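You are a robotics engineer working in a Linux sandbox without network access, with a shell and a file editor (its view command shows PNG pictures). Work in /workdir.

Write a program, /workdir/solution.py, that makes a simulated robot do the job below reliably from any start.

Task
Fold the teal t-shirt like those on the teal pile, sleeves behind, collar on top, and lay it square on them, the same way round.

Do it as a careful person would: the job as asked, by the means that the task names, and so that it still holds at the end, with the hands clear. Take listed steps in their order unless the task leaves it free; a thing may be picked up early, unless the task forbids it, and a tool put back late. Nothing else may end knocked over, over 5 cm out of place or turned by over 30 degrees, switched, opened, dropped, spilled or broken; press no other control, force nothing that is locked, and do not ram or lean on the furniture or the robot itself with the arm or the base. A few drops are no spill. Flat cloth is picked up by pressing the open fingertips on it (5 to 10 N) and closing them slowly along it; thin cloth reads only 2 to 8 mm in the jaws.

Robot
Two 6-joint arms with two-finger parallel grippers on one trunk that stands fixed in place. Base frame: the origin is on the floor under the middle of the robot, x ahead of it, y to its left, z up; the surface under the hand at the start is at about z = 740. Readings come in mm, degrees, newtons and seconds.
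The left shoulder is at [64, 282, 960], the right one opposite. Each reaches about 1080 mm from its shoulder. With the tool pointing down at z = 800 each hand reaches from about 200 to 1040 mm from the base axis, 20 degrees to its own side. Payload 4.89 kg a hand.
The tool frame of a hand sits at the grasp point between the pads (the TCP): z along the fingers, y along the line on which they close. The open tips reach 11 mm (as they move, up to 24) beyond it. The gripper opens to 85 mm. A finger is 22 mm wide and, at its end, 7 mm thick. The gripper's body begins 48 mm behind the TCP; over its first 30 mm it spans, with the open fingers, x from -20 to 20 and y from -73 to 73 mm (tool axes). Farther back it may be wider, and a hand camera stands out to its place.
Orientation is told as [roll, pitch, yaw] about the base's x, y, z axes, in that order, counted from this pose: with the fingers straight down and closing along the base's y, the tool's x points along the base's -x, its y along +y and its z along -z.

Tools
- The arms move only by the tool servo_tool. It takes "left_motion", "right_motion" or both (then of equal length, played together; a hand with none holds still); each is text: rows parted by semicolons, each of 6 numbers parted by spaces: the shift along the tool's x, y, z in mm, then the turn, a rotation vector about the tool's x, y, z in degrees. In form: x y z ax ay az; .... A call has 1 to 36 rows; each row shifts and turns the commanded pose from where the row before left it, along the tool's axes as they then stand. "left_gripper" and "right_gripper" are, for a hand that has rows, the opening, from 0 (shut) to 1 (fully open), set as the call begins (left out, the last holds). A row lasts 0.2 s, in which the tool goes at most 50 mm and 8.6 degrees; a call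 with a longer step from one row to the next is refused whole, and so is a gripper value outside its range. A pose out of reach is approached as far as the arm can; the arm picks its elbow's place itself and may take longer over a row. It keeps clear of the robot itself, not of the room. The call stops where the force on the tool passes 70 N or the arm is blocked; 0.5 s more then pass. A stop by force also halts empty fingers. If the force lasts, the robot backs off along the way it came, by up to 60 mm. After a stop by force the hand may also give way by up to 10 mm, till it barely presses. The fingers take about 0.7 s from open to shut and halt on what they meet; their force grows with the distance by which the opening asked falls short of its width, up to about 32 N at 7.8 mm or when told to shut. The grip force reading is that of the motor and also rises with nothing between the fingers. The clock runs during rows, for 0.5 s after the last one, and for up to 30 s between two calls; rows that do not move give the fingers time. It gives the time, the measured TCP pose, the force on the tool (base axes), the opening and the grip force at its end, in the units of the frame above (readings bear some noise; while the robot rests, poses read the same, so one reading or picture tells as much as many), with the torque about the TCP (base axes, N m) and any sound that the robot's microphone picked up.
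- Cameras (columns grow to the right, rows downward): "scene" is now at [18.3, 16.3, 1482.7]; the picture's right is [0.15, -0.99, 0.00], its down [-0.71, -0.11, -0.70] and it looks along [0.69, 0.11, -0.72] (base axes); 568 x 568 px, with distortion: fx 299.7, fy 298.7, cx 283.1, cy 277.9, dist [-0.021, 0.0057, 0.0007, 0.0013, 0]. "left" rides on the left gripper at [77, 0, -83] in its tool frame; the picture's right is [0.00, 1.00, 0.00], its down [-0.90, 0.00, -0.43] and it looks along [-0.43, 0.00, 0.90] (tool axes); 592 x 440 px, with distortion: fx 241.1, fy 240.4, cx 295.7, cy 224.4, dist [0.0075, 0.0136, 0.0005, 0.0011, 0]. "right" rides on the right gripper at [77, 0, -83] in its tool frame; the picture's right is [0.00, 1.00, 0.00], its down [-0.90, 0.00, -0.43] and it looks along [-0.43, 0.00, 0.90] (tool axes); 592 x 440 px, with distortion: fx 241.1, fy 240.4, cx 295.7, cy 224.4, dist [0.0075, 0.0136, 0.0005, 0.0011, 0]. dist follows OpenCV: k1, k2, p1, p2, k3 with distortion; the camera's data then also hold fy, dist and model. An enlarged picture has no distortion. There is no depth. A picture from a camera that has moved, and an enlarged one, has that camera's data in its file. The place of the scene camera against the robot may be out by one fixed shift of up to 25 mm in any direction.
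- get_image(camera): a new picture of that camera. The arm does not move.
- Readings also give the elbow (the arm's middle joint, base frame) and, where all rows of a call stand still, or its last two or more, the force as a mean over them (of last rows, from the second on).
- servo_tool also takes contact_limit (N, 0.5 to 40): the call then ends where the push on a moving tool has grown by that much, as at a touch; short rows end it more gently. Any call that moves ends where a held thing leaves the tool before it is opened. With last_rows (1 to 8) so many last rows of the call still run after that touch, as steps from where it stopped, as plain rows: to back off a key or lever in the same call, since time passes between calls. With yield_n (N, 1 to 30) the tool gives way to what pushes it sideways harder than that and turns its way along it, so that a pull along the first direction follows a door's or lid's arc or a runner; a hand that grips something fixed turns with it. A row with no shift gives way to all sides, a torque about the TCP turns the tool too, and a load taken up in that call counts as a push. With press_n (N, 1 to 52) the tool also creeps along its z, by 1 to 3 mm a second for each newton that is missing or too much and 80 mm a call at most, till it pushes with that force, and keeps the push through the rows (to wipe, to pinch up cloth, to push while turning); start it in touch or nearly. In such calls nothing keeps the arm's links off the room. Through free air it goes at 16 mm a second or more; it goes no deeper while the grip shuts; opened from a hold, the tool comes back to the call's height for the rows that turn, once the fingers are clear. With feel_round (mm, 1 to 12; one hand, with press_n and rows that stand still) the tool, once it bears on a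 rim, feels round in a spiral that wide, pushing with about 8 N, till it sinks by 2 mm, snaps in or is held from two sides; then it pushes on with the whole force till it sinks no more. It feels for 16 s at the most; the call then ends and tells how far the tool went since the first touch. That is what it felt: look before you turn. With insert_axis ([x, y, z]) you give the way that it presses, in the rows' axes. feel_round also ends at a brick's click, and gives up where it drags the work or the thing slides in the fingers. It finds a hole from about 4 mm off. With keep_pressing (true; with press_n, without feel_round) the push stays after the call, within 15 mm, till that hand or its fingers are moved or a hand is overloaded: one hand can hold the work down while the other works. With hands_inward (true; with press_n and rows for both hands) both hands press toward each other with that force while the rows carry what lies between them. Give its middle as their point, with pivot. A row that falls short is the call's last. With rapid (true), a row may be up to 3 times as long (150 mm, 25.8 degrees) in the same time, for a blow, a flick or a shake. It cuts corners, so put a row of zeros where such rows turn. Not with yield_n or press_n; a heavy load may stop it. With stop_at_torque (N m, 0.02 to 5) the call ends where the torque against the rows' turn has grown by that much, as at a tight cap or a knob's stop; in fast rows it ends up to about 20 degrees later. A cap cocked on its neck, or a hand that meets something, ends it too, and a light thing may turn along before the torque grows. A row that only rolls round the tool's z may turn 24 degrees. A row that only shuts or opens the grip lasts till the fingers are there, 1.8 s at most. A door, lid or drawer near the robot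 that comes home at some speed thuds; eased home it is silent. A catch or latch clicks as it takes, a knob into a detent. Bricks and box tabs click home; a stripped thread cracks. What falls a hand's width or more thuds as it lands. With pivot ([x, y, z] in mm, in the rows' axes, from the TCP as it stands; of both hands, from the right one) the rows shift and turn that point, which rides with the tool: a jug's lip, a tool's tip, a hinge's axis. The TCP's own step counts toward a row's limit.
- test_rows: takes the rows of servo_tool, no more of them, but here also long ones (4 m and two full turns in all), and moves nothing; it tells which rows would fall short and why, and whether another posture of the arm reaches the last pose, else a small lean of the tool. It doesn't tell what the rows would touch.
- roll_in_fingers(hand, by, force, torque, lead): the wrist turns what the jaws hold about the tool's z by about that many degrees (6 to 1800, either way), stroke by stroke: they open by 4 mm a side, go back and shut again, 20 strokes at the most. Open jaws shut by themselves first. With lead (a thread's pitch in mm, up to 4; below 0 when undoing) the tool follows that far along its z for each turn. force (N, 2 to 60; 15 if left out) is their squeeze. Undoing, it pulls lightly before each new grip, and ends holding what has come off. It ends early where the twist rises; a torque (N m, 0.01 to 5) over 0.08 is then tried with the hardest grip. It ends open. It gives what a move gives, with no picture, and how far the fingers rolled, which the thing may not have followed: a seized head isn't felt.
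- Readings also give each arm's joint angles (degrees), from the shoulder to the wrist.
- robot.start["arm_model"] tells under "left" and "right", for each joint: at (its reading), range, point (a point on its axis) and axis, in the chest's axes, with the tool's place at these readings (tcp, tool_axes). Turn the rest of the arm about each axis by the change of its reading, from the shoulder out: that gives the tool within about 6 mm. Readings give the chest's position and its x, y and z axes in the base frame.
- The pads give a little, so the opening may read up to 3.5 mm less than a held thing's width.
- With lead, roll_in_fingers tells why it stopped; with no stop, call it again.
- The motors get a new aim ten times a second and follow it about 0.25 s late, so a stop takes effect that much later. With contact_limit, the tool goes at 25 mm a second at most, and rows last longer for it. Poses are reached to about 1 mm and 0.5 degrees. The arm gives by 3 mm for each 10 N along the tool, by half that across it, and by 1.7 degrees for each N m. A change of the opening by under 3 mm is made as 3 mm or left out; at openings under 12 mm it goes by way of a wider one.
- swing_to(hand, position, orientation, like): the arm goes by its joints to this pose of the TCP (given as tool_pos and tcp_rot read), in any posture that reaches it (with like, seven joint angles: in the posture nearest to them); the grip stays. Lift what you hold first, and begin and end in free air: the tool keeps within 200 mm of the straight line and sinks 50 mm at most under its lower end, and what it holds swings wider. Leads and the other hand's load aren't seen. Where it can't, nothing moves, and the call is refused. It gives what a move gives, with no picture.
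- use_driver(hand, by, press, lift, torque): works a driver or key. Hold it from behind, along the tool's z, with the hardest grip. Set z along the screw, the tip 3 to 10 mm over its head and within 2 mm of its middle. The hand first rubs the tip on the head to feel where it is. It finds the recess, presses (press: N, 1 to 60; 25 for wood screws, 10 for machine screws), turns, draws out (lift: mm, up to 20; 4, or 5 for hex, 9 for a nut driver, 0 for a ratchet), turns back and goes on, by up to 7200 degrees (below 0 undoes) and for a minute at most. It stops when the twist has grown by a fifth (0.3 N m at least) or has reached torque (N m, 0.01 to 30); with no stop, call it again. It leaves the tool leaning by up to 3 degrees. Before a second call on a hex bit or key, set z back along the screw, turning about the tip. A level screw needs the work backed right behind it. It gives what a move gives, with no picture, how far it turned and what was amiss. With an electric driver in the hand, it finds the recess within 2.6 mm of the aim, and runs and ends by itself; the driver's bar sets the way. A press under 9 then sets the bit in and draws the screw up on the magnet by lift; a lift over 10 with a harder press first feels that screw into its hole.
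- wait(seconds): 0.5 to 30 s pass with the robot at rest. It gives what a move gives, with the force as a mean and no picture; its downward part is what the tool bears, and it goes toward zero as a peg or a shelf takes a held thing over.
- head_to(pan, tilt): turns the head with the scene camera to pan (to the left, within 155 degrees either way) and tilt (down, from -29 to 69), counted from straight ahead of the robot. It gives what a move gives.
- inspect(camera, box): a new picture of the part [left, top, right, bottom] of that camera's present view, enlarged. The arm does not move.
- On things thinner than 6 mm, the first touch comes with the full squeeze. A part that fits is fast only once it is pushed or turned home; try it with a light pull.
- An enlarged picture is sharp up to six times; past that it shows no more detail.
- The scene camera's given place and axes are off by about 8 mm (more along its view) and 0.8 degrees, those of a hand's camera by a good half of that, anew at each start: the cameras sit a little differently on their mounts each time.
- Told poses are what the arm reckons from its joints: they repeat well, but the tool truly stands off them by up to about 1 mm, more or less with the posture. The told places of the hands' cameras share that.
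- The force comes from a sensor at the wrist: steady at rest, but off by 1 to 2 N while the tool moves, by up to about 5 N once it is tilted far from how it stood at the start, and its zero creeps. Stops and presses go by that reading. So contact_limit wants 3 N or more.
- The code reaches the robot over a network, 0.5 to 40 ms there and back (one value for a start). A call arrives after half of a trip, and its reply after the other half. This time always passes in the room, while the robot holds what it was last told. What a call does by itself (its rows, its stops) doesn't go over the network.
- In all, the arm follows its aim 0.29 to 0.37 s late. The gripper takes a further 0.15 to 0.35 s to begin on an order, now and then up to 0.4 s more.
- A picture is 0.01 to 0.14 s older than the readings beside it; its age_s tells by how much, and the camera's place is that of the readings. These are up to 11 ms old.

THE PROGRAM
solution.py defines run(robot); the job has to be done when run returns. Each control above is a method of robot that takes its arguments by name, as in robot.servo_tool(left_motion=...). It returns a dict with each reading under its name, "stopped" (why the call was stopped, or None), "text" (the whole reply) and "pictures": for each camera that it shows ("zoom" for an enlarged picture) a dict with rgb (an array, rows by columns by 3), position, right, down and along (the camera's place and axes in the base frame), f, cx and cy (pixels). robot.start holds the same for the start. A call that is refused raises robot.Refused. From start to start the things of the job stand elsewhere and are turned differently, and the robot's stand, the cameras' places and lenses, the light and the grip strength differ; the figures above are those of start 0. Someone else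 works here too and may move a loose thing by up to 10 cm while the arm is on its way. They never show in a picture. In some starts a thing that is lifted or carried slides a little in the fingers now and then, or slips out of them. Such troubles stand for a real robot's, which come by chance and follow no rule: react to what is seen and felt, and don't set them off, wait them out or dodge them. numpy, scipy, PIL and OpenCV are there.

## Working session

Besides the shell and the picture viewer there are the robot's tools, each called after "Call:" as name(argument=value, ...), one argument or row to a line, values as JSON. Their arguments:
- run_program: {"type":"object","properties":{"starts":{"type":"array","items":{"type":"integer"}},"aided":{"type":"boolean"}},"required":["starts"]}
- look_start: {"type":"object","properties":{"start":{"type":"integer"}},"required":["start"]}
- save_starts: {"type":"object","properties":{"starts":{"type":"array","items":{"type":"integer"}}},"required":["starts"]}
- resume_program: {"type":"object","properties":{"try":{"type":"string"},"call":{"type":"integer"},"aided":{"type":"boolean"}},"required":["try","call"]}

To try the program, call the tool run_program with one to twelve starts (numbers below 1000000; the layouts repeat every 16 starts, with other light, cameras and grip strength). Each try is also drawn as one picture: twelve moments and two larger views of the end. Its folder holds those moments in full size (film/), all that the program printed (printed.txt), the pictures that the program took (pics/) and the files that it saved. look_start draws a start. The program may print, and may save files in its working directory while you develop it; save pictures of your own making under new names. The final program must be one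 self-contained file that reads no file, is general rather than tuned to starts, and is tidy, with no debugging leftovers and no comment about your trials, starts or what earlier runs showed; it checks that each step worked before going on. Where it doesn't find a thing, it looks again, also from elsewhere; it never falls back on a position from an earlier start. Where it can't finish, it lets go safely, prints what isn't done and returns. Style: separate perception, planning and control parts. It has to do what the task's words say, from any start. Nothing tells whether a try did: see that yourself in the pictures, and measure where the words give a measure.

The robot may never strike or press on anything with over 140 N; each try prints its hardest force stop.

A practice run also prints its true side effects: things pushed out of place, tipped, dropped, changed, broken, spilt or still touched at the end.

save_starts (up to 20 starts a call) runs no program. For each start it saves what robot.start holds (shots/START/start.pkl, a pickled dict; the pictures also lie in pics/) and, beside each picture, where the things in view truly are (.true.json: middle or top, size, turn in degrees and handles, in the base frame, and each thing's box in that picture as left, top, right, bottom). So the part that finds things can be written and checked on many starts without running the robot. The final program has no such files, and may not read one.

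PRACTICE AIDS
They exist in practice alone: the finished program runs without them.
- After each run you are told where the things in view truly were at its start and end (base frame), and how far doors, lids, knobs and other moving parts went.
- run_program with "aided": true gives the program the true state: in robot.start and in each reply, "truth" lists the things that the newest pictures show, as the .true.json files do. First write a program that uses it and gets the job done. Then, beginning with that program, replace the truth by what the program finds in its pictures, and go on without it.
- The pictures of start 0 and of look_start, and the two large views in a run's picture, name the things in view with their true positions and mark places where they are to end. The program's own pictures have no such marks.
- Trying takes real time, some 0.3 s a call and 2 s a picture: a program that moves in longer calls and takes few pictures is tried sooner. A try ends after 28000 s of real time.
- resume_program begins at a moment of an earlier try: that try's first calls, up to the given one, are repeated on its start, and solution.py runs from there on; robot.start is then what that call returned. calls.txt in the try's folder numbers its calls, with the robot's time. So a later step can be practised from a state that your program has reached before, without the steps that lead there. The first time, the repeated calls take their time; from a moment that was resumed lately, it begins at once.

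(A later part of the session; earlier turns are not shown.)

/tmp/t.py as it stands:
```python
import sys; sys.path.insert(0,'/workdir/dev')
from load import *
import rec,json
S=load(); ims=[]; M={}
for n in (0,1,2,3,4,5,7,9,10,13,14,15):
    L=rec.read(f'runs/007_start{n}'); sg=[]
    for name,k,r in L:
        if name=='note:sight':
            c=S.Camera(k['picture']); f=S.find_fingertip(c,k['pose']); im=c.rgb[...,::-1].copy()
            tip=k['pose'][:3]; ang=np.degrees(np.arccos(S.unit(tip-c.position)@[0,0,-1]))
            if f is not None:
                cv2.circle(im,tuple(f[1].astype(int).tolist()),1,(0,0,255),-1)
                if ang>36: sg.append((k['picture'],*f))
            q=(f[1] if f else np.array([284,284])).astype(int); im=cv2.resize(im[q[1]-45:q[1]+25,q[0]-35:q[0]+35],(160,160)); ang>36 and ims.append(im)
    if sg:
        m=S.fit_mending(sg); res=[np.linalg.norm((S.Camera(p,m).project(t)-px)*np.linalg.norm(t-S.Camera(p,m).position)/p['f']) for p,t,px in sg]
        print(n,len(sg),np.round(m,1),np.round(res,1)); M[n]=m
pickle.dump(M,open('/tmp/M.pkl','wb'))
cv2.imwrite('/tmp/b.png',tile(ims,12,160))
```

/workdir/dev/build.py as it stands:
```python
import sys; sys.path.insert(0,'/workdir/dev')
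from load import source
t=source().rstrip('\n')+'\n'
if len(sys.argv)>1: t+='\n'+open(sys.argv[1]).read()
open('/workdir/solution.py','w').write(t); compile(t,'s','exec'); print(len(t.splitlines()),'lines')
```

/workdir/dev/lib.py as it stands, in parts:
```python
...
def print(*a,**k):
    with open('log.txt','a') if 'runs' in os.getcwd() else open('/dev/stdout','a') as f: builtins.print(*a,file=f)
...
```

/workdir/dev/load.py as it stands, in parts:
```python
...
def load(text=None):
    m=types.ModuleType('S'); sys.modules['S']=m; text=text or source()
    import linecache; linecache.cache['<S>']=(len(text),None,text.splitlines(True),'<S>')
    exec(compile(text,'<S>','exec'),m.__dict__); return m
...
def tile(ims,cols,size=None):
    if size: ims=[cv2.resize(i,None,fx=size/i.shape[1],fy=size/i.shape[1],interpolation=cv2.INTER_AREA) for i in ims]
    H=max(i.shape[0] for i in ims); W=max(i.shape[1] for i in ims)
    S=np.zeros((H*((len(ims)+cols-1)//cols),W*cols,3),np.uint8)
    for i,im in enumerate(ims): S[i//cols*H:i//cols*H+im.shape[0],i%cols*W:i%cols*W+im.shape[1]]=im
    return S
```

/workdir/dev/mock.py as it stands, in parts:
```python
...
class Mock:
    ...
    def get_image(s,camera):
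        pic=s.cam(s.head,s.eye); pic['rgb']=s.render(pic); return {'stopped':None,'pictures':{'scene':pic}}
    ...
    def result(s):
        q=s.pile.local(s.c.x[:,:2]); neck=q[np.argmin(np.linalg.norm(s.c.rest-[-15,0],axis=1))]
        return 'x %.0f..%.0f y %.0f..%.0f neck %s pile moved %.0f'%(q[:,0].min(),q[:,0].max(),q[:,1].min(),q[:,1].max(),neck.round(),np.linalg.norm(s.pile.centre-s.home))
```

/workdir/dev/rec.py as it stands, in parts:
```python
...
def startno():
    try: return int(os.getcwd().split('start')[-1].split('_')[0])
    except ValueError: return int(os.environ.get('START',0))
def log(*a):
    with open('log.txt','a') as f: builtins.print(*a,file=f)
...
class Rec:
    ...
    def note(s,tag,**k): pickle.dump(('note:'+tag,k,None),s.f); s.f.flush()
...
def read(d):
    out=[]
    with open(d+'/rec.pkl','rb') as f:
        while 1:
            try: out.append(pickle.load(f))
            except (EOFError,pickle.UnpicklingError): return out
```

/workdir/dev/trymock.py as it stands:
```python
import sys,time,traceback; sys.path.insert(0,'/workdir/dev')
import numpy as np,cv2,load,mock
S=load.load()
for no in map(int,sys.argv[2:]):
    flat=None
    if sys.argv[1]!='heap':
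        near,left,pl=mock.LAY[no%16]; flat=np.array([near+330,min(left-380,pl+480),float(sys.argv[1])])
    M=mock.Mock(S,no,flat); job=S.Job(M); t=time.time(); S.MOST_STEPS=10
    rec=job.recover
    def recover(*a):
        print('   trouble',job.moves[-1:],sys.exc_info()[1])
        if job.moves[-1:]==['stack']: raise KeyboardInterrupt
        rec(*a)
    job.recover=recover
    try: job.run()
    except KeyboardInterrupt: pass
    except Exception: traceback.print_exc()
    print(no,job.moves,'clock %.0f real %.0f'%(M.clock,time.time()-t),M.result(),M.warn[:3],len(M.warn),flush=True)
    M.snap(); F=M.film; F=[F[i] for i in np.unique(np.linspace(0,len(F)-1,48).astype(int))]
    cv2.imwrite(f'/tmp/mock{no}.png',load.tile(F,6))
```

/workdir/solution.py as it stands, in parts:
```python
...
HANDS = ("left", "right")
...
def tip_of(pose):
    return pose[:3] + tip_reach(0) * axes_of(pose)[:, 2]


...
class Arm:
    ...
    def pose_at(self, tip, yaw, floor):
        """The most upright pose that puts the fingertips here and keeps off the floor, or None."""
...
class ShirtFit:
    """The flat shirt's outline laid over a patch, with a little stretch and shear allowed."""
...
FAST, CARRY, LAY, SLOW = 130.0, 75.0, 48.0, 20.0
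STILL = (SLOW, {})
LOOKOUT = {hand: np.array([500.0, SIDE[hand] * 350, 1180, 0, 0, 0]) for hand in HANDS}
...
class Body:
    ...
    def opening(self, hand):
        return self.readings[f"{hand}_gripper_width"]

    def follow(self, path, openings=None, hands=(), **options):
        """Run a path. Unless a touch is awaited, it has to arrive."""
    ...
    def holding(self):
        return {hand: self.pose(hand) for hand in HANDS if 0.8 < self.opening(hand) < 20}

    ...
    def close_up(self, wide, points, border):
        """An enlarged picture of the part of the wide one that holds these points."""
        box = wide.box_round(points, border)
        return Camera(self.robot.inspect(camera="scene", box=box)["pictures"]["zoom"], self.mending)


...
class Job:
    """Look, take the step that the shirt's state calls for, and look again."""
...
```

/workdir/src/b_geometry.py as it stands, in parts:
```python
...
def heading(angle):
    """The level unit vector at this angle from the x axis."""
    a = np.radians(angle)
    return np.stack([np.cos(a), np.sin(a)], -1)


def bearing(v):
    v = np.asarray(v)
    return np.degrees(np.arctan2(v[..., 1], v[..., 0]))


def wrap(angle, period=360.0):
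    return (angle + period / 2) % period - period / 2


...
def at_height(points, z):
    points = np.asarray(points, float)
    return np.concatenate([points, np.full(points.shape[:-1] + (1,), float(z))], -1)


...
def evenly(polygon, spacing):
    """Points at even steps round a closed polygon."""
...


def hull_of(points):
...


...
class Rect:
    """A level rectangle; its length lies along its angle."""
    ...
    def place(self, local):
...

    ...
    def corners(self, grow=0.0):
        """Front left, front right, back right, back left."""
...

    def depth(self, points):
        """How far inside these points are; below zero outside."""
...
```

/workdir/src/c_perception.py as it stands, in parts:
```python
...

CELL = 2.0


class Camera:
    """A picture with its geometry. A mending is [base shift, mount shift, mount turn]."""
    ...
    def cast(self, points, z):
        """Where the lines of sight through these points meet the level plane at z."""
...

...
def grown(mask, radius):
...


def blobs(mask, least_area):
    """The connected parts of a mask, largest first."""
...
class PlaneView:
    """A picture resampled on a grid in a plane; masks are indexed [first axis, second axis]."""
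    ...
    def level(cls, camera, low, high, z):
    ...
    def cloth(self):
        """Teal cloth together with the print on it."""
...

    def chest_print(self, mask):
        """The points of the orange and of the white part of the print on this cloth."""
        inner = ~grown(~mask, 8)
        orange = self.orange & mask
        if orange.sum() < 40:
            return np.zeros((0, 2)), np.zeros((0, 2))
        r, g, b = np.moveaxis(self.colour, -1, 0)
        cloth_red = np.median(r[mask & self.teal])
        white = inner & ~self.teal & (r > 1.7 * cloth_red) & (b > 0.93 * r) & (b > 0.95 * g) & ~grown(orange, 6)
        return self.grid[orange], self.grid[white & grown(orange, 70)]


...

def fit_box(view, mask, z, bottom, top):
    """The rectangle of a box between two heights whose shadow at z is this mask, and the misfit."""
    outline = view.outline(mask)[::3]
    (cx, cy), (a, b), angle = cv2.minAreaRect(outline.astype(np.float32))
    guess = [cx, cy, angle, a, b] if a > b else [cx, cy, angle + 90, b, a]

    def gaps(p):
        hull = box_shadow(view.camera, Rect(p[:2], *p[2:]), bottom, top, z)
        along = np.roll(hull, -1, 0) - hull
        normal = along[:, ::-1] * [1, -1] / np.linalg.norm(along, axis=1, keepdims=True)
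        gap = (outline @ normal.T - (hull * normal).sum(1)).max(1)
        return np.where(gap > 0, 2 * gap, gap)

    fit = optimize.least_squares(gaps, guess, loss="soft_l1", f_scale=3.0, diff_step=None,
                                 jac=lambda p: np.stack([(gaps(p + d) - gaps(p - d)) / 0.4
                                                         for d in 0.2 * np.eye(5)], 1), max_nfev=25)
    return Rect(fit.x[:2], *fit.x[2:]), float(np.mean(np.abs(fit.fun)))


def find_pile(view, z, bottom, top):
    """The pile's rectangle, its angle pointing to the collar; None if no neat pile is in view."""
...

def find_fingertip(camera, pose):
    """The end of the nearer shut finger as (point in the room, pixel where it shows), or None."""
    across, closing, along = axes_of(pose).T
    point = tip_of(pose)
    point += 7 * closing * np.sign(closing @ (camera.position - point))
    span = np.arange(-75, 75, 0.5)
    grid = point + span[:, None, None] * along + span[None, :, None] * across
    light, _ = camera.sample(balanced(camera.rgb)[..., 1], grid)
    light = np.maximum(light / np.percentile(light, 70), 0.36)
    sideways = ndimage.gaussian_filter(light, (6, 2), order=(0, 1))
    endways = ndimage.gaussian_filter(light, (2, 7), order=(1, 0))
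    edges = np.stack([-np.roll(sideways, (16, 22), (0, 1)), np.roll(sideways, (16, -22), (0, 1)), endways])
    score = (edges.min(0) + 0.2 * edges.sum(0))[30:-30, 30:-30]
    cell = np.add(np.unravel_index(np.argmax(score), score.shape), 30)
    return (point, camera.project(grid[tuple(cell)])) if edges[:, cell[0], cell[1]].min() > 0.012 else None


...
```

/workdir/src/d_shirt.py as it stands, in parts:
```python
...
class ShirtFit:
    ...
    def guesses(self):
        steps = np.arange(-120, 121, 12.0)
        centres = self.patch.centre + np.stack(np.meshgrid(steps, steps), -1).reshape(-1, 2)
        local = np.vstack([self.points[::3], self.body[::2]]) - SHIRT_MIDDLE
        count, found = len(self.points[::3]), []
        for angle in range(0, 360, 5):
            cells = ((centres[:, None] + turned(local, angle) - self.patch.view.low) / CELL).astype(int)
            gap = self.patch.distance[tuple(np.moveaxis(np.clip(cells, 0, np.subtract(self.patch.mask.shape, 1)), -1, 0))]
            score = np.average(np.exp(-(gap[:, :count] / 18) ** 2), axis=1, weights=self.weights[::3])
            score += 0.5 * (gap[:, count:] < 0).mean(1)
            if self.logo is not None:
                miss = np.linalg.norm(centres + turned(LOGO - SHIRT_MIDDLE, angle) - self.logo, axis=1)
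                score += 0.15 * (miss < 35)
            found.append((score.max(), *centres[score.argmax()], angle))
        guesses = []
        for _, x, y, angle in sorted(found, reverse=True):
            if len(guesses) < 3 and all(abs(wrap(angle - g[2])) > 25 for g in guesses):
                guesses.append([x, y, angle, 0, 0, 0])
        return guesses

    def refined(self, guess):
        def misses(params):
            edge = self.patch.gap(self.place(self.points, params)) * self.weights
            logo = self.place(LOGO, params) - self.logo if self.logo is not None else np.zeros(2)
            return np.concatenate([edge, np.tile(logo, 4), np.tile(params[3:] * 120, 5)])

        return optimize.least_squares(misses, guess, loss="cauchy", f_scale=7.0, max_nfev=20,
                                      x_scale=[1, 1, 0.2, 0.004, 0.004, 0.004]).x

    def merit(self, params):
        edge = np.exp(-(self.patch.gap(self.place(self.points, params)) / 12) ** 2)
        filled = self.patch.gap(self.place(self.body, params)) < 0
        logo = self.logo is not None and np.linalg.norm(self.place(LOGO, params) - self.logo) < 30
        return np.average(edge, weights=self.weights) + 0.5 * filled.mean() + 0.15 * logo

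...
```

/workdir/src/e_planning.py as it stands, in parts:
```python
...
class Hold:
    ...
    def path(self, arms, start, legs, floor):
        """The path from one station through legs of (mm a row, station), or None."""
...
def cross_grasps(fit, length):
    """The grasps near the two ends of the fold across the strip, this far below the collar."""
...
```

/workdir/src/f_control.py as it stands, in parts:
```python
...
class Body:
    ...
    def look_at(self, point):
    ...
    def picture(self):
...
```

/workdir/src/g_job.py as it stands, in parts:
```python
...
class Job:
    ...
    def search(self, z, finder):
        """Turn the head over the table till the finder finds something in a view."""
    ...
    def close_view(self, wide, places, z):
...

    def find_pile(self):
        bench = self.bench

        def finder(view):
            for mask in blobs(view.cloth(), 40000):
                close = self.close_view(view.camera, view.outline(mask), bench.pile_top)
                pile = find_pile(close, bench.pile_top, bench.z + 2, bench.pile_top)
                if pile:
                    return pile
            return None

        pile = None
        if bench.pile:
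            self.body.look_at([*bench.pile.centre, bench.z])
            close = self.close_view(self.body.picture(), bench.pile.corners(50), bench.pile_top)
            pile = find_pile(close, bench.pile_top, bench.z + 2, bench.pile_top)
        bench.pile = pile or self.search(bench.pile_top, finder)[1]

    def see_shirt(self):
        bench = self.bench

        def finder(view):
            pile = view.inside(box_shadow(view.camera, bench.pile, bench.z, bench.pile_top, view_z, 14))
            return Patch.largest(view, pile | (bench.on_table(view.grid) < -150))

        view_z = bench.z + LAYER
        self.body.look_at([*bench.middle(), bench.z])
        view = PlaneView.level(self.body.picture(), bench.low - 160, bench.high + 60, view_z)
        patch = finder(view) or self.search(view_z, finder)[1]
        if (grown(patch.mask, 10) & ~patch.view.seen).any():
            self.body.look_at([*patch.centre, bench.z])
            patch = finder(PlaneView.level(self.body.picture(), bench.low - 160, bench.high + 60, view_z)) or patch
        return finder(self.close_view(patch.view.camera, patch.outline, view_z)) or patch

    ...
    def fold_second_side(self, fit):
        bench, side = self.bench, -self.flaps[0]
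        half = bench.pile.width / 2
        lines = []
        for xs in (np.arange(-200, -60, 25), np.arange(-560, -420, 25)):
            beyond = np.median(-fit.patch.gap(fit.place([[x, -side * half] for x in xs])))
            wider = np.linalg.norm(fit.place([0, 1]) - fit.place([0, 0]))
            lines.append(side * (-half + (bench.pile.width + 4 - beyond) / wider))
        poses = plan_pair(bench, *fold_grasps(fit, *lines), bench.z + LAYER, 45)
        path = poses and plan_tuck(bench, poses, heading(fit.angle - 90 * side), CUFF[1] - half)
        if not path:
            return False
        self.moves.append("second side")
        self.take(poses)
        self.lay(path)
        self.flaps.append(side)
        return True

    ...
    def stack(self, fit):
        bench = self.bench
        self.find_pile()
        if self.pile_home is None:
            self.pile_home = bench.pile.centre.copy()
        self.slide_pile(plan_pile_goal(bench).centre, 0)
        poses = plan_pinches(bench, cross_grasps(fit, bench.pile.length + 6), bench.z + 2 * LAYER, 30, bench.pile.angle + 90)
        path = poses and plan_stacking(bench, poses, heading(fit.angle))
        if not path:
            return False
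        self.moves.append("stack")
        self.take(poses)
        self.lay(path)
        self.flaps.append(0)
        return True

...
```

View /tmp/o.png

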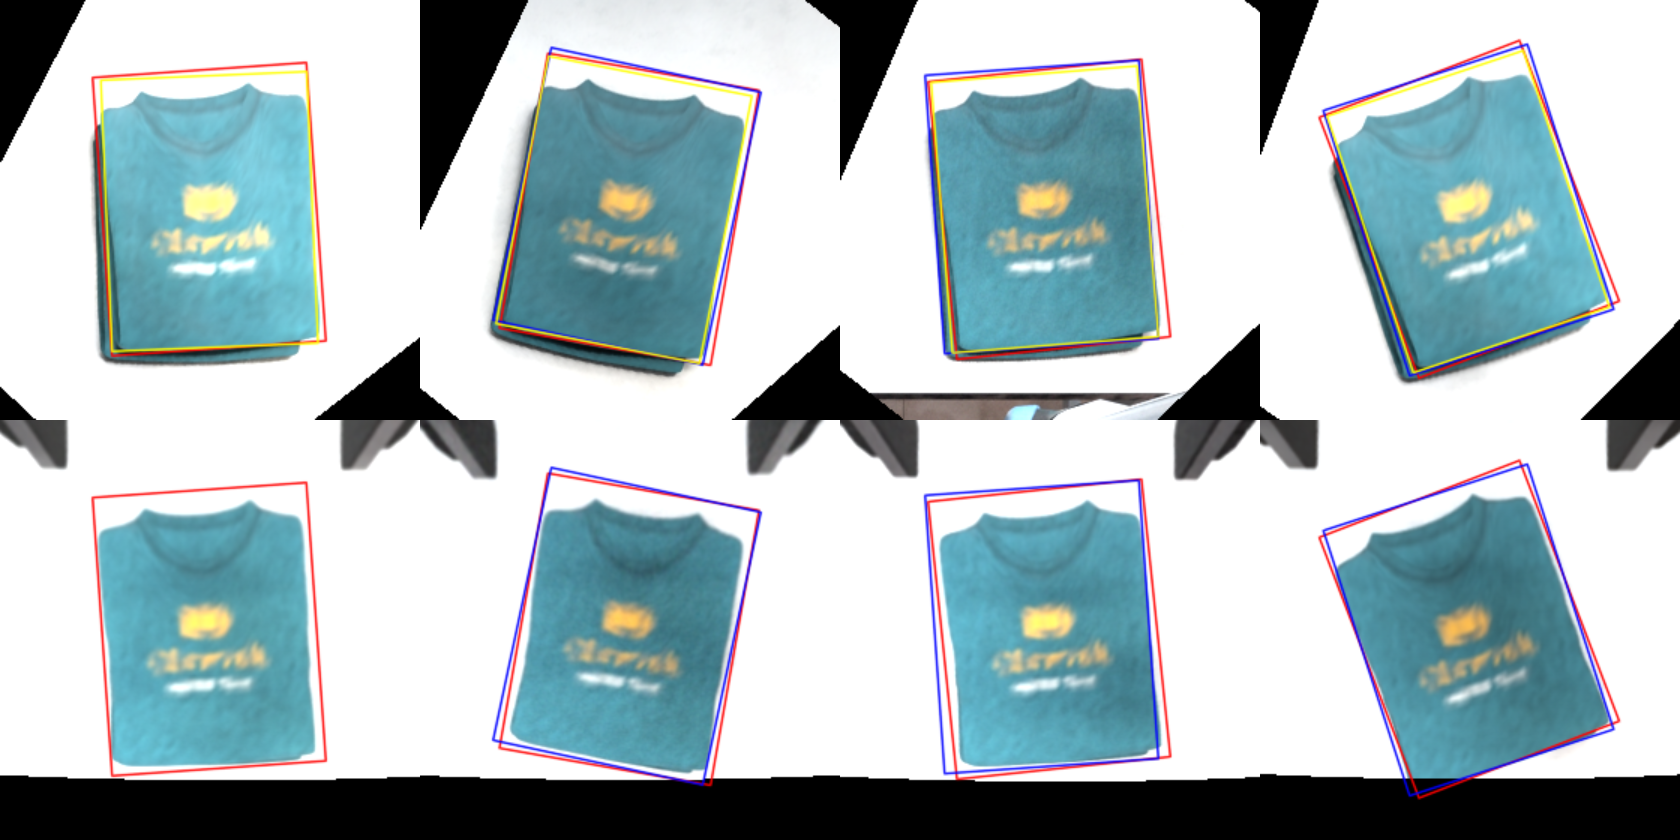

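```bash
cd /workdir; python3 - <<'E'
s=open('src/c_perception.py').read()
a=s.index('def fit_box('); b=s.index('def find_fingertip(')
s=s[:a]+'''def pile_shadow(camera, pile, bottom, top, z):
    """The outline that the pile hides on the level plane at z; its shoulders slope and lie lower."""
    a, b = pile.length / 2, pile.width / 2
    rim = np.array([[-a, b, top - 4], [a - 28, b, top - 4], [a, 0.54 * b, top - 14]])
    rim = np.vstack([rim, rim * [1, -1, 1]])
    places = pile.place(rim[:, :2])
    return hull_of(camera.cast(np.vstack([at_height(places, bottom), np.c_[places, rim[:, 2]]]), z))


def fit_pile(view, outline, guess, bottom, top):
    """The pile whose shadow best follows this outline, and the share of its edge that does."""
    def gaps(p):
        hull = pile_shadow(view.camera, Rect(p[:2], *p[2:]), bottom, top, top)
        along = np.roll(hull, -1, 0) - hull
        normal = along[:, ::-1] * [1, -1] / np.linalg.norm(along, axis=1, keepdims=True)
        edge = (outline @ normal.T - (hull * normal).sum(1)).max(1)
        return np.append(edge, np.tile(0.1 * (p[3:] - [guess.length, guess.width]), 10))

    def slopes(p):
        return np.stack([(gaps(p + d) - gaps(p - d)) / 0.4 for d in 0.2 * np.eye(5)], 1)

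    p = np.array([*guess.centre, guess.angle, guess.length, guess.width])
    for scale in (10.0, 3.0):
        p = optimize.least_squares(gaps, p, slopes, loss="cauchy", f_scale=scale, max_nfev=15).x
    pile = Rect(p[:2], wrap(p[2]), *p[3:])
    rim = evenly(pile_shadow(view.camera, pile, bottom, top, top), 10)
    return pile, np.mean(np.linalg.norm(rim[:, None] - outline, axis=2).min(1) < 10)


def find_piles(view, bottom, top):
    """The folded shirts in a view of the plane at their top, as (rectangle with its angle to the collar, fit)."""
    found = []
    for mask in blobs(view.cloth(), 40000):
        for spot in blobs(grown(view.orange & mask, 30), 8000):
            orange, white = view.chest_print(mask, spot)
            if len(orange) > 150 and len(white) > 40:
                guess = Rect(orange.mean(0), bearing(orange.mean(0) - white.mean(0)), *NOMINAL_FOLDED)
                outline = view.outline(mask)[::3]
                found.append(fit_pile(view, outline[guess.depth(outline) > -90], guess, bottom, top))
    return found


'''+s[b:]
s=s.replace('''    def chest_print(self, mask):
        """The points of the orange and of the white part of the print on this cloth."""
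        inner = ~grown(~mask, 8)
        orange = self.orange & mask
''','''    def chest_print(self, mask, within=True):
        """The points of the orange and of the white part of the print on this cloth."""
        inner = ~grown(~mask, 8)
        orange = self.orange & mask & within
''').replace("CELL = 2.0\n","CELL = 2.0\nNOMINAL_FOLDED = (360.0, 275.0)\n")
open('src/c_perception.py','w').write(s)
s=open('src/g_job.py').read()
a=s.index('    def find_pile(self):'); b=s.index('    def see_shirt(')
s=s[:a]+'''    def find_pile(self):
        """Look for the pile, first where it was last."""
        bench = self.bench

        def best_round(wide, guess):
            view = self.close_view(wide, guess.corners(60), bench.pile_top)
            near = [(fit, pile) for pile, fit in find_piles(view, bench.z + 2, bench.pile_top)
                    if fit > 0.45 and np.linalg.norm(pile.centre - guess.centre) < 160]
            return max(near, key=lambda found: found[0])[1] if near else None

        def finder(view):
            piles = sorted(find_piles(view, bench.z + 2, bench.pile_top), key=lambda found: -found[1])
            return next(filter(None, (best_round(view.camera, pile) for pile, _ in piles)), None)

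        pile = None
        if bench.pile:
            self.body.look_at([*bench.pile.centre, bench.z])
            pile = best_round(self.body.picture(), bench.pile)
        bench.pile = pile or self.search(bench.pile_top, finder)[1]

'''+s[b:]
open('src/g_job.py','w').write(s)
E
cat > /tmp/p.py <<'E'
import sys,time; sys.path.insert(0,'dev')
import rec,load,pickle,numpy as np,cv2,json
S=load.load(); M=pickle.load(open('/tmp/M.pkl','rb')); np.set_printoptions(precision=0,suppress=True)
for no in (0,1,14,15):
    R=rec.read(f'runs/007_start{no}')
    i=[j for j,(n,k,r) in enumerate(R) if n=='note:piletruth'][0]
    pic=R[i+1][2]['pictures']['zoom']; tr=R[i][1]['pile']
    cam=S.Camera(pic,M[no]); c=np.array(tr[0]['centre'][:2])
    v=S.PlaneView.level(cam,c-380,c+380,776); t=time.time()
    for p,f in S.find_piles(v,742,776): print(no,p.centre,'%.1f %.0f %.0f fit %.2f'%(p.angle,p.length,p.width,f),[(t['centre'],t['yaw']+90) for t in tr],round(time.time()-t,2))
for no in (0,1,2,3,4,5,7,9,10,13,14,15):
    R=rec.read(f'runs/007_start{no}')
    pic=[r for n,k,r in R if n=='get_image'][0]['pictures']['scene']
    v=S.PlaneView.level(S.Camera(pic,M.get(no)),S.ROOM_LOW,S.ROOM_HIGH,776); t=time.time()
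    print(no,[(p.centre,'%.1f %.0f %.0f fit %.2f'%(p.angle,p.length,p.width,f)) for p,f in S.find_piles(v,742,776)],round(time.time()-t,2))
E
python3 /tmp/p.py
```

```text
0 [ 557. -489.] 2.3 350 276 fit 0.98 [([565.0, -487.0, 769.0], 4.0)] 0.04
1 [ 568. -429.] -11.1 350 277 fit 0.97 [([575.0, -436.0, 769.0], -10.0), ([579.0, -433.0, 749.0], -12.0)] 0.04
14 [ 465. -331.] 4.5 349 277 fit 0.98 [([470.0, -336.0, 769.0], 6.0), ([473.0, -326.0, 749.0], 4.0)] 0.04
15 [ 609. -417.] 18.6 348 278 fit 0.98 [([617.0, -415.0, 769.0], 21.0), ([616.0, -414.0, 749.0], 18.0)] 0.04
0 [(array([ 559., -489.]), '2.1 343 272 fit 0.98')] 0.13
1 [] 0.11
2 [] 0.06
3 [] 0.06
4 [] 0.06
5 [] 0.06
7 [] 0.06
9 [(array([ 473., -150.]), '4.9 348 276 fit 0.98')] 0.14
10 [(array([421., -33.]), '-7.5 349 271 fit 0.99')] 0.13
13 [] 0.06
14 [(array([ 461., -334.]), '4.5 347 274 fit 0.98')] 0.13
15 [] 0.11
```

```bash
cd /workdir; python3 - <<'E'
s=open('src/c_perception.py').read()
s=s.replace('''    """The outline that the pile hides on the level plane at z; its shoulders slope and lie lower."""
    a, b = pile.length / 2, pile.width / 2
    rim = np.array([[-a, b, top - 4], [a - 28, b, top - 4], [a, 0.54 * b, top - 14]])
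''','''    """The outline that the pile hides on the level plane at z. Its rounded edges and its shoulders fall away."""
    a, b = pile.length / 2, pile.width / 2 - 2
    rim = np.array([[2 - a, b, top - 4], [a - 40, b, top - 4], [a - 12, 0.54 * b, top - 14]])
''').replace("(360.0, 275.0)","(365.0, 280.0)")
s=s.replace('''def find_piles(''','''def print_spots(view):
    """The masks of the cloth and of the print on it, for each print in view."""
    return [(mask, spot) for mask in blobs(view.cloth(), 40000) for spot in blobs(grown(view.orange & mask, 30), 6000)]


def find_piles(''').replace('''    for mask in blobs(view.cloth(), 40000):
        for spot in blobs(grown(view.orange & mask, 30), 8000):
            orange, white = view.chest_print(mask, spot)
            if len(orange) > 150 and len(white) > 40:
                guess = Rect(orange.mean(0), bearing(orange.mean(0) - white.mean(0)), *NOMINAL_FOLDED)
                outline = view.outline(mask)[::3]
                found.append(fit_pile(view, outline[guess.depth(outline) > -90], guess, bottom, top))
''','''    for mask, spot in print_spots(view):
        orange, white = view.chest_print(mask, spot)
        if len(orange) > 150 and len(white) > 20:
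            guess = Rect(orange.mean(0), bearing(orange.mean(0) - white.mean(0)), *NOMINAL_FOLDED)
            outline = view.outline(mask)[::3]
            if (guess.depth(outline) > -90).sum() > 30:
                found.append(fit_pile(view, outline[guess.depth(outline) > -90], guess, bottom, top))
''')
open('src/c_perception.py','w').write(s)
s=open('src/g_job.py').read()
a=s.index('        def best_round(wide'); b=s.index('    def see_shirt(')
s=s[:a]+'''        def best_round(wide, places, least_fit):
            found = []
            for place in places:
                view = self.close_view(wide, place + 270 * heading(np.arange(0, 360, 30)), bench.pile_top)
                found += [(fit, pile) for pile, fit in find_piles(view, bench.z + 2, bench.pile_top)
                          if fit > least_fit and np.linalg.norm(pile.centre - place) < 150]
            return max(found, key=lambda pair: pair[0])[1] if found else None

        def finder(view):
            return best_round(view.camera, [view.grid[spot].mean(0) for _, spot in print_spots(view)], 0.62)

        pile = None
        if bench.pile:
            self.body.look_at([*bench.pile.centre, bench.z])
            pile = best_round(self.body.picture(), [bench.pile.centre], 0.4)
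        bench.pile = pile or self.search(bench.pile_top, finder)[1]

'''+s[b:]
s=s.replace("cross_grasps(fit, bench.pile.length + 6)","cross_grasps(fit, bench.pile.length + 4)").replace("bench.pile.width + 4 - beyond","bench.pile.width + 2 - beyond")
open('src/g_job.py','w').write(s)
E
cat >> /tmp/p.py <<'E'
    print('   ',[v.grid[s].mean(0) for _,s in S.print_spots(v)])
E
python3 /tmp/p.py
```

```text
0 [ 562. -489.] 2.3 364 280 fit 0.98 [([565.0, -487.0, 769.0], 4.0)] 0.05
1 [ 573. -430.] -11.1 364 281 fit 0.97 [([575.0, -436.0, 769.0], -10.0), ([579.0, -433.0, 749.0], -12.0)] 0.04
14 [ 470. -331.] 4.5 363 281 fit 0.98 [([470.0, -336.0, 769.0], 6.0), ([473.0, -326.0, 749.0], 4.0)] 0.04
15 [ 614. -416.] 18.6 362 282 fit 0.98 [([617.0, -415.0, 769.0], 21.0), ([616.0, -414.0, 749.0], 18.0)] 0.04
0 [(array([ 564., -489.]), '2.1 356 276 fit 0.98')] 0.13
    [array([ 576., -486.])]
1 [(array([ 573., -433.]), '-11.2 358 278 fit 0.98')] 0.13
    [array([ 585., -433.])]
2 [] 0.11
    [array([ 773., -589.])]
3 [] 0.11
    [array([ 723., -567.])]
4 [] 0.11
    [array([ 725., -524.])]
5 [] 0.11
    [array([ 833., -523.])]
7 [] 0.11
    [array([ 732., -485.])]
9 [(array([ 478., -149.]), '4.9 362 280 fit 0.98')] 0.13
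    [array([ 480., -148.])]
10 [(array([426., -34.]), '-7.5 363 275 fit 0.99')] 0.13
    [array([428., -32.])]
13 [] 0.11
    [array([ 699., -562.])]
14 [(array([ 466., -333.]), '4.5 361 278 fit 0.98')] 0.13
    [array([ 468., -332.])]
15 [(array([ 614., -416.]), '18.5 359 279 fit 0.97')] 0.13
    [array([ 626., -409.])]
```

```bash
cd /workdir; cat > dev/trail.py <<'E'

import sys as _sys; _sys.path.insert(0,'/workdir/dev')
import rec as _rec, traceback as _tb, time as _time
LIMIT=3000
def variant(no): pass
def run(robot):
    R=_rec.Rec(robot,LIMIT); no=_rec.startno(); variant(no); job=Job(R); body=job.body
    def wrap_(obj,name,after=None,before=None):
        f=getattr(obj,name)
        def g(*a,**k):
            if before: before(*a,**k)
            r=f(*a,**k)
            if after: after(r,*a,**k)
            return r
        setattr(obj,name,g)
    def snap(tag):
        pts=np.array([tip_of(body.pose(h)) for h in HANDS if body.opening(h)<50 and (body.opening(h)>0.8)] or [[600,0,740]])
        pts=np.vstack([pts,np.c_[pts[:,:2],np.full(len(pts),740.)]])
        cam=body.close_up(body.picture(),pts,95); R.note('snap',tag=tag+' '+(job.moves or [''])[-1],picture=cam.picture,n=R.n)
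    def seen(patch):
        R.note('seen',picture=patch.view.camera.picture,low=patch.view.low,shape=patch.mask.shape,mask=np.packbits(patch.mask),mending=body.mending,
               bench={k:(v.__dict__ if k=='pile' else v) for k,v in job.bench.__dict__.items() if k!='arms'},n=R.n,moves=list(job.moves),truth=R.truth)
    wrap_(job,'see_shirt',lambda r,*a,**k:seen(r))
    wrap_(job,'find_pile',lambda r,*a,**k:_rec.log('PILE',np.round(job.bench.pile.centre),np.round([job.bench.pile.angle,job.bench.pile.length,job.bench.pile.width,job.bench.pile_top,job.bench.z],1)))
    wrap_(job,'take',before=lambda poses,*a,**k:(_rec.log('MOVE',job.moves[-1]),R.note('take',poses=poses,move=job.moves[-1])))
    wrap_(job,'recover',before=lambda *a,**k:_rec.log('TROUBLE',_sys.exc_info()[1]))
    wrap_(body,'let_go',before=lambda *a,**k:snap('down') if body.holding() else None)
    wrap_(body,'stretch',lambda r,*a,**k:snap('taut'))
    carry=body.carry
    def carry_split(path,*a,**k):
        cut=[i for i,leg in enumerate(path) if not leg[1]]
        if cut and cut[-1]<len(path)-1 and job.moves[-1] in ('first side','second side','stack','cross'):
            carry(path[:cut[0]],*a,**k); snap('hang'); rest=path[cut[-1]+1:]
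            if job.moves[-1]=='stack': carry(rest[:len(rest)//2],*a,**k); snap('half'); rest=rest[len(rest)//2:]
            carry(rest,*a,**k)
        else: carry(path,*a,**k)
    body.carry=carry_split
    init=ShirtFit.__init__
    def init2(s,patch,*a,**k):
        t=_time.process_time(); init(s,patch,*a,**k); _rec.log('FIT share %.2f up %d area %d %s cpu %.1f'%(s.share,s.face_up,patch.area/1000,np.round(s.params,2).tolist(),_time.process_time()-t)); R.note('fit',outline=s.place(s.points),share=s.share,up=s.face_up,params=s.params)
    ShirtFit.__init__=init2
    def final():
        p=job.bench.pile; body.look_at([*p.centre,760]); cam=body.close_up(body.picture(),at_height(p.corners(70),780),5); R.note('final',picture=cam.picture,pile=p.__dict__,mending=body.mending,truth=R.truth)
        for back in (0,60,120):
            pose=body.arms['right'].pose_at([*(p.centre-[back,0]),1080],0,740)
            if pose is not None:
                body.follow([(FAST,{'right':pose}),STILL],{'right':85}); R.note('final',picture=R.get_image(camera='right')['pictures']['right'],pile=p.__dict__,mending=None,truth=R.truth); body.follow([(FAST,LOOKOUT)]); break
    wrap_(job,'stack',lambda r,*a,**k:final() if r else None)
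    try: job.run()
    except _rec.TimeUp: _rec.log('TIME UP')
    except Exception: _rec.log(_tb.format_exc())
    _rec.log('MOVES',job.moves)
E
cat > /tmp/v1.py <<'E'
def variant(no):
    global STRIP_INSET
    STRIP_INSET=(25.,45.,60.)[no%3]
_recover=Job.recover
def _r(self):
    if self.moves[-1:]==['stack'] and len(self.flaps)==3: raise RuntimeError('after stack')
    _recover(self)
Job.recover=_r
E
cat dev/trail.py /tmp/v1.py > /tmp/t.py; python3 dev/build.py /tmp/t.py
cat > dev/mocksol.py <<'E'
import sys,os; sys.path.insert(0,'/workdir/dev')
import load,mock
S=load.load(open('/workdir/solution.py').read()); no=int(sys.argv[1]); d=f'/tmp/m_start{no}'; os.system(f'rm -rf {d}; mkdir {d}'); os.chdir(d)
M=mock.Mock(S,no); S.run(M); print(M.result(),M.warn[:3]); os.system("grep -v '^#' log.txt | cut -c1-170")
E
export OMP_NUM_THREADS=1; python3 dev/mocksol.py 3 & python3 dev/mocksol.py 4 >/tmp/b.txt; wait; cat /tmp/b.txt
```

```text
1538 lines
PILE [ 722. -571.] [ -0.9 386.9 281.1 779.8 739.8]
PILE [ 724. -573.] [ -0.9 390.8 284.  775.9 739.8]
FIT share 1.00 up 0 area 91 [700.92, -344.75, 195.05, -0.47, -1.0, 0.01] cpu 0.1
MOVE one corner
Traceback (most recent call last):
TypeError: Rec.note() got multiple values for argument 'tag'

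MOVES ['one corner']
x -306..173 y 408..977 neck [-277.  853.] pile moved 0 []
PILE [ 726. -527.] [-20.  389.  279.6 779.8 739.8]
PILE [ 728. -529.] [-20.  393.4 281.9 775.9 739.8]
FIT share 1.00 up 0 area 75 [797.35, -138.06, 112.14, -0.92, -1.0, 0.01] cpu 0.1
MOVE one corner
Traceback (most recent call last):
TypeError: Rec.note() got multiple values for argument 'tag'

MOVES ['one corner']
x -521..-28 y 385..810 neck [-356.  652.] pile moved 0 []
```

```bash
cd /workdir; sed -i "s/R.note('snap',tag=tag/R.note('snap',what=tag/" dev/trail.py; python3 - <<'E'
s=open('src/d_shirt.py').read()
s=s.replace('''        return optimize.least_squares(misses, guess, loss="cauchy", f_scale=7.0, max_nfev=20,
''','''        most = np.array([np.inf, np.inf, np.inf, 0.09, 0.09, 0.07])
        return optimize.least_squares(misses, guess, bounds=(-most, most), loss="cauchy", f_scale=7.0, max_nfev=20,
''')
open('src/d_shirt.py','w').write(s)
E
cat dev/trail.py /tmp/v1.py > /tmp/t.py; python3 dev/build.py /tmp/t.py; export OMP_NUM_THREADS=1; python3 dev/mocksol.py 3 & python3 dev/mocksol.py 4 >/tmp/b.txt; wait; cat /tmp/b.txt
```

```text
1539 lines
PILE [ 722. -571.] [ -0.9 386.9 281.1 779.8 739.8]
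PILE [ 724. -573.] [ -0.9 390.8 284.  775.9 739.8]
FIT share 0.33 up 0 area 91 [737.43, -114.6, 21.98, -0.09, -0.09, -0.06] cpu 0.1
MOVE one corner
FIT share 0.21 up 1 area 110 [611.81, 137.07, 98.82, -0.08, -0.09, 0.07] cpu 0.1
MOVE ends
FIT share 0.37 up 0 area 131 [78.59, 56.27, 120.91, -0.09, -0.09, -0.07] cpu 0.2
FIT share 0.27 up 1 area 146 [751.87, 74.52, 42.43, -0.09, -0.09, 0.07] cpu 0.1
MOVE apex
FIT share 0.51 up 0 area 201 [308.69, -125.34, 259.45, -0.09, -0.09, 0.01] cpu 0.2
FIT share 0.55 up 0 area 220 [690.08, -35.4, 268.42, -0.09, -0.01, -0.02] cpu 0.1
MOVE apex
FIT share 0.52 up 1 area 231 [298.46, -35.18, 282.56, -0.09, -0.02, 0.03] cpu 0.1
FIT share 0.50 up 1 area 261 [683.47, -138.93, 288.99, -0.07, -0.02, -0.03] cpu 0.2
MOVE apex
FIT share 0.76 up 1 area 270 [317.3, -23.05, 278.87, -0.09, 0.01, 0.07] cpu 0.1
FIT share 0.65 up 1 area 245 [649.47, -82.66, 299.44, -0.03, -0.09, -0.07] cpu 0.2
MOVE one corner
FIT share 0.37 up 0 area 134 [570.45, 51.33, 245.92, -0.09, -0.09, -0.02] cpu 0.1
MOVE ends
FIT share 0.38 up 1 area 168 [189.62, 19.71, 42.6, -0.06, -0.09, 0.01] cpu 0.2
FIT share 0.46 up 1 area 186 [781.69, 60.1, 128.66, -0.09, -0.09, -0.05] cpu 0.2
MOVE apex
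FIT share 0.77 up 0 area 270 [326.68, 17.84, 76.91, -0.09, -0.02, -0.07] cpu 0.2
FIT share 0.74 up 0 area 277 [657.1, 162.57, 71.96, -0.03, -0.01, 0.04] cpu 0.2
MOVE apex
FIT share 0.77 up 0 area 289 [334.86, 12.76, 77.62, -0.05, 0.01, -0.07] cpu 0.2
FIT share 0.71 up 0 area 268 [658.36, 143.61, 73.64, -0.01, -0.02, 0.02] cpu 0.2
MOVE apex
FIT share 0.78 up 0 area 291 [330.69, 5.21, 76.17, -0.03, 0.01, -0.04] cpu 0.1
FIT share 0.68 up 0 area 263 [658.21, 164.04, 73.45, -0.01, -0.03, 0.03] cpu 0.2
MOVE one corner
FIT share 0.48 up 1 area 175 [696.16, 60.86, 327.91, -0.03, -0.09, -0.04] cpu 0.2
MOVE ends
FIT share 0.44 up 0 area 144 [116.26, -70.6, 234.33, -0.09, -0.03, -0.06] cpu 0.2
FIT share 0.39 up 0 area 173 [781.31, -32.36, 294.54, -0.09, -0.09, 0.02] cpu 0.1
MOVE apex
FIT share 0.49 up 1 area 253 [303.36, -0.76, 285.99, -0.02, -0.09, 0.02] cpu 0.2
FIT share 0.60 up 1 area 232 [638.82, -70.91, 296.58, -0.08, -0.05, -0.02] cpu 0.2
MOVE left side
FIT share 0.46 up 0 area 228 [327.31, -8.48, 0.97, -0.09, 0.01, -0.01] cpu 0.2
FIT share 0.45 up 1 area 212 [664.61, -15.36, 303.88, -0.09, -0.09, -0.03] cpu 0.2
MOVE apex
FIT share 0.44 up 0 area 227 [276.13, 61.47, 93.7, -0.09, -0.06, 0.0] cpu 0.2
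FIT share 0.57 up 1 area 222 [790.62, -30.87, 265.29, -0.09, -0.09, -0.01] cpu 0.1
MOVE left side
FIT share 0.52 up 1 area 216 [235.51, -32.84, 268.51, -0.09, -0.02, -0.05] cpu 0.1
FIT share 0.48 up 0 area 211 [695.59, 98.65, 108.06, -0.09, -0.09, 0.03] cpu 0.2
MOVE apex
FIT share 0.43 up 0 area 226 [280.4, 52.07, 93.07, -0.09, -0.06, -0.0] cpu 0.2
FIT share 0.44 up 1 area 207 [657.7, -51.51, 303.36, -0.09, -0.09, 0.02] cpu 0.1
MOVE apex
FIT share 0.41 up 0 area 231 [329.92, -17.16, 358.63, -0.09, 0.02, -0.07] cpu 0.1
FIT share 0.57 up 1 area 231 [639.45, -6.48, 306.43, -0.08, -0.05, -0.02] cpu 0.2
MOVE shoulders
FIT share 0.52 up 1 area 247 [269.67, 0.75, 181.3, -0.01, -0.09, 0.01] cpu 0.1
FIT share 0.58 up 0 area 238 [662.37, 87.93, 309.75, -0.08, -0.09, -0.01] cpu 0.2
MOVE apex
FIT share 0.55 up 1 area 238 [270.36, -0.28, 182.56, 0.01, -0.09, 0.02] cpu 0.1
FIT share 0.58 up 1 area 245 [650.37, 62.43, 306.77, -0.0, -0.09, -0.02] cpu 0.2
MOVE first side
FIT share 0.75 up 1 area 235 [730.89, -10.33, 308.21, -0.02, 0.04, -0.02] cpu 0.2
MOVE second side
FIT share 0.94 up 0 area 162 [722.26, 38.43, 129.93, -0.02, -0.04, 0.01] cpu 0.1
FIT share 0.43 up 1 area 162 [705.7, -43.01, 312.3, -0.02, -0.09, 0.02] cpu 0.1
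MOVE apex
FIT share 0.64 up 0 area 229 [235.29, -30.59, 270.11, -0.08, -0.09, 0.03] cpu 0.2
FIT share 0.61 up 1 area 253 [593.62, 19.3, 268.13, -0.03, -0.02, 0.03] cpu 0.2
MOVE shoulders
FIT share 0.67 up 0 area 244 [304.22, -8.43, 182.29, -0.06, -0.09, -0.07] cpu 0.2
FIT share 0.53 up 1 area 240 [675.65, -38.2, 34.84, -0.03, -0.06, 0.05] cpu 0.1
MOVE apex
FIT share 0.70 up 1 area 274 [299.69, -7.38, 186.39, 0.02, -0.02, -0.01] cpu 0.1
FIT share 0.62 up 1 area 245 [665.6, 48.54, 301.48, 0.01, -0.09, -0.01] cpu 0.1
MOVE first side
FIT share 0.69 up 1 area 218 [737.58, -3.19, 310.68, -0.01, -0.02, -0.02] cpu 0.1
MOVE second side
FIT share 0.89 up 1 area 160 [748.51, 2.32, 311.19, -0.01, -0.06, -0.02] cpu 0.1
PILE [ 724. -572.] [ -1.  391.2 283.  775.9 739.8]
PILE [ 596. -363.] [ -0.9 387.5 281.8 775.9 739.8]
MOVE stack
Traceback (most recent call last):
KeyError: 'right'

MOVES ['one corner', 'ends', 'apex', 'apex', 'apex', 'one corner', 'ends', 'apex', 'apex', 'apex', 'one corner', 'ends', 'apex', 'left side', 'apex', 'left side', 'apex',
x -168..206 y -239..154 neck [185. -27.] pile moved 245 []
PILE [ 726. -527.] [-20.  389.  279.6 779.8 739.8]
PILE [ 728. -529.] [-20.  393.4 281.9 775.9 739.8]
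FIT share 0.27 up 0 area 75 [608.78, -233.11, 298.14, -0.09, -0.09, 0.01] cpu 0.1
MOVE one corner
FIT share 0.19 up 1 area 98 [633.46, 132.0, 82.78, -0.09, -0.09, 0.07] cpu 0.1
MOVE ends
FIT share 0.44 up 0 area 134 [133.14, 31.19, 37.87, -0.09, -0.09, -0.04] cpu 0.1
FIT share 0.39 up 0 area 153 [702.53, 213.5, 85.47, -0.09, -0.09, 0.07] cpu 0.2
MOVE apex
FIT share 0.51 up 0 area 247 [308.9, -1.11, 73.79, -0.04, -0.07, 0.0] cpu 0.1
FIT share 0.63 up 0 area 261 [691.58, 223.92, 71.74, -0.09, -0.03, 0.01] cpu 0.1
MOVE apex
FIT share 0.54 up 0 area 255 [394.83, -0.29, -4.21, -0.09, 0.07, 0.02] cpu 0.1
FIT share 0.62 up 0 area 232 [661.27, 122.0, 61.05, -0.09, -0.09, 0.03] cpu 0.1
MOVE apex
FIT share 0.65 up 0 area 265 [330.47, 29.05, 75.05, -0.09, -0.02, -0.05] cpu 0.1
FIT share 0.57 up 0 area 237 [696.46, 226.75, 71.06, -0.09, -0.09, 0.03] cpu 0.2
MOVE one corner
FIT share 0.18 up 1 area 103 [444.29, 103.96, 301.96, -0.09, -0.09, -0.03] cpu 0.2
MOVE ends
TROUBLE the fingers caught no cloth
FIT share 0.17 up 1 area 70 [345.89, 82.88, 311.13, -0.09, -0.09, 0.04] cpu 0.2
MOVE one corner
FIT share 0.15 up 1 area 74 [677.59, 185.1, 148.84, -0.09, -0.09, -0.07] cpu 0.2
MOVE ends
FIT share 0.32 up 1 area 119 [102.85, 69.93, 113.42, -0.09, -0.09, -0.05] cpu 0.2
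FIT share 0.23 up 0 area 116 [753.53, 42.94, 299.68, -0.09, -0.09, -0.07] cpu 0.2
MOVE apex
FIT share 0.42 up 0 area 187 [316.08, 45.76, 4.55, -0.09, -0.09, 0.01] cpu 0.2
FIT share 0.45 up 0 area 179 [684.15, 47.54, 172.16, -0.09, -0.09, -0.07] cpu 0.2
MOVE apex
FIT share 0.30 up 1 area 218 [287.89, -31.74, 66.23, -0.09, -0.06, -0.01] cpu 0.2
FIT share 0.44 up 0 area 188 [812.84, 189.4, 2.49, -0.09, 0.02, -0.01] cpu 0.1
MOVE apex
FIT share 0.43 up 0 area 207 [214.26, 63.19, 90.58, -0.09, -0.09, 0.07] cpu 0.2
FIT share 0.54 up 0 area 239 [635.99, 132.15, 100.23, -0.02, -0.09, -0.04] cpu 0.1
MOVE one corner
FIT share 0.08 up 1 area 48 [510.02, 135.77, 236.37, -0.09, -0.09, 0.07] cpu 0.2
MOVE one corner
TROUBLE the fingers caught no cloth
FIT share 0.08 up 0 area 14 [434.78, -194.32, 194.95, -0.09, -0.02, 0.05] cpu 0.2
MOVE one corner
FIT share 0.22 up 0 area 48 [806.94, -16.02, 218.17, -0.09, -0.09, 0.07] cpu 0.2
MOVE ends
FIT share 0.37 up 0 area 113 [46.41, 64.73, 120.53, -0.09, -0.09, 0.07] cpu 0.2
FIT share 0.21 up 0 area 125 [766.75, 72.27, 355.57, -0.09, -0.09, 0.03] cpu 0.1
MOVE apex
FIT share 0.48 up 0 area 207 [355.33, -58.29, 350.27, -0.06, -0.09, 0.01] cpu 0.1
FIT share 0.60 up 1 area 218 [633.07, 118.33, 129.21, -0.05, -0.09, -0.0] cpu 0.1
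MOVE first side
FIT share 0.82 up 0 area 241 [839.72, 231.24, 72.73, -0.04, 0.08, -0.03] cpu 0.1
FIT share 0.72 up 0 area 241 [794.42, 245.4, 74.02, -0.04, -0.09, -0.04] cpu 0.1
MOVE right side
FIT share 0.67 up 1 area 214 [189.72, 28.58, 93.28, -0.03, -0.09, 0.01] cpu 0.2
FIT share 0.61 up 0 area 227 [732.42, 131.58, 77.53, -0.02, -0.09, 0.0] cpu 0.1
MOVE left side
FIT share 0.78 up 0 area 266 [293.33, 22.39, 82.29, -0.03, -0.09, -0.03] cpu 0.1
FIT share 0.79 up 1 area 286 [727.05, 140.44, 75.91, -0.01, -0.0, 0.01] cpu 0.1
MOVE one corner
FIT share 0.32 up 0 area 112 [369.76, 49.25, 284.18, 0.01, -0.09, 0.02] cpu 0.1
MOVE ends
TROUBLE the fingers caught no cloth
FIT share 0.32 up 0 area 81 [321.48, 23.83, 285.26, -0.09, -0.09, 0.06] cpu 0.1
MOVE one corner
FIT share 0.33 up 0 area 86 [526.89, 30.95, 312.81, 0.01, -0.09, -0.07] cpu 0.2
MOVE ends
FIT share 0.38 up 0 area 140 [102.79, 97.12, 130.75, -0.09, -0.06, 0.04] cpu 0.1
FIT share 0.36 up 0 area 140 [811.71, 40.48, 301.48, -0.09, -0.09, -0.0] cpu 0.1
MOVE apex
FIT share 0.32 up 1 area 199 [256.74, -30.75, 173.48, -0.09, -0.09, -0.04] cpu 0.1
FIT share 0.54 up 0 area 216 [812.07, -11.97, 1.08, -0.09, -0.08, -0.02] cpu 0.2
MOVE apex
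FIT share 0.52 up 0 area 247 [325.4, 13.17, 81.36, -0.09, -0.08, -0.03] cpu 0.2
FIT share 0.54 up 1 area 235 [688.11, 206.7, 74.72, -0.09, -0.09, -0.0] cpu 0.1
MOVE right side
FIT share 0.46 up 0 area 231 [276.49, -41.57, 251.79, -0.09, -0.09, -0.07] cpu 0.2
FIT share 0.68 up 1 area 250 [730.9, 110.72, 73.28, -0.05, -0.09, 0.01] cpu 0.1
MOVE right side
FIT share 0.64 up 0 area 225 [234.05, 28.9, 95.65, -0.08, -0.09, 0.02] cpu 0.1
FIT share 0.78 up 1 area 258 [638.24, 60.63, 92.52, -0.06, -0.0, 0.0] cpu 0.1
MOVE first side
FIT share 0.63 up 0 area 255 [835.83, 212.51, 72.18, -0.06, 0.09, -0.05] cpu 0.1
FIT share 0.66 up 1 area 255 [789.99, 224.5, 74.74, -0.07, -0.03, -0.01] cpu 0.1
MOVE apex
FIT share 0.82 up 0 area 293 [315.88, 16.72, 78.22, -0.02, -0.01, -0.0] cpu 0.1
MOVES ['one corner', 'ends', 'apex', 'apex', 'apex', 'one corner', 'ends', 'trouble', 'one corner', 'ends', 'apex', 'apex', 'apex', 'one corner', 'one corner', 'trouble',
x -578..56 y 377..996 neck [-303.  977.] pile moved 0 []
```

```bash
cd /workdir; sed -i 's/score += 0.15 \* (miss < 35)/score += 0.3 * (miss < 35)/; s/filled.mean() + 0.15 \* logo/filled.mean() + 0.3 * logo/' src/d_shirt.py; cat dev/trail.py /tmp/v1.py > /tmp/t.py; python3 dev/build.py /tmp/t.py
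```

```text
1539 lines
```

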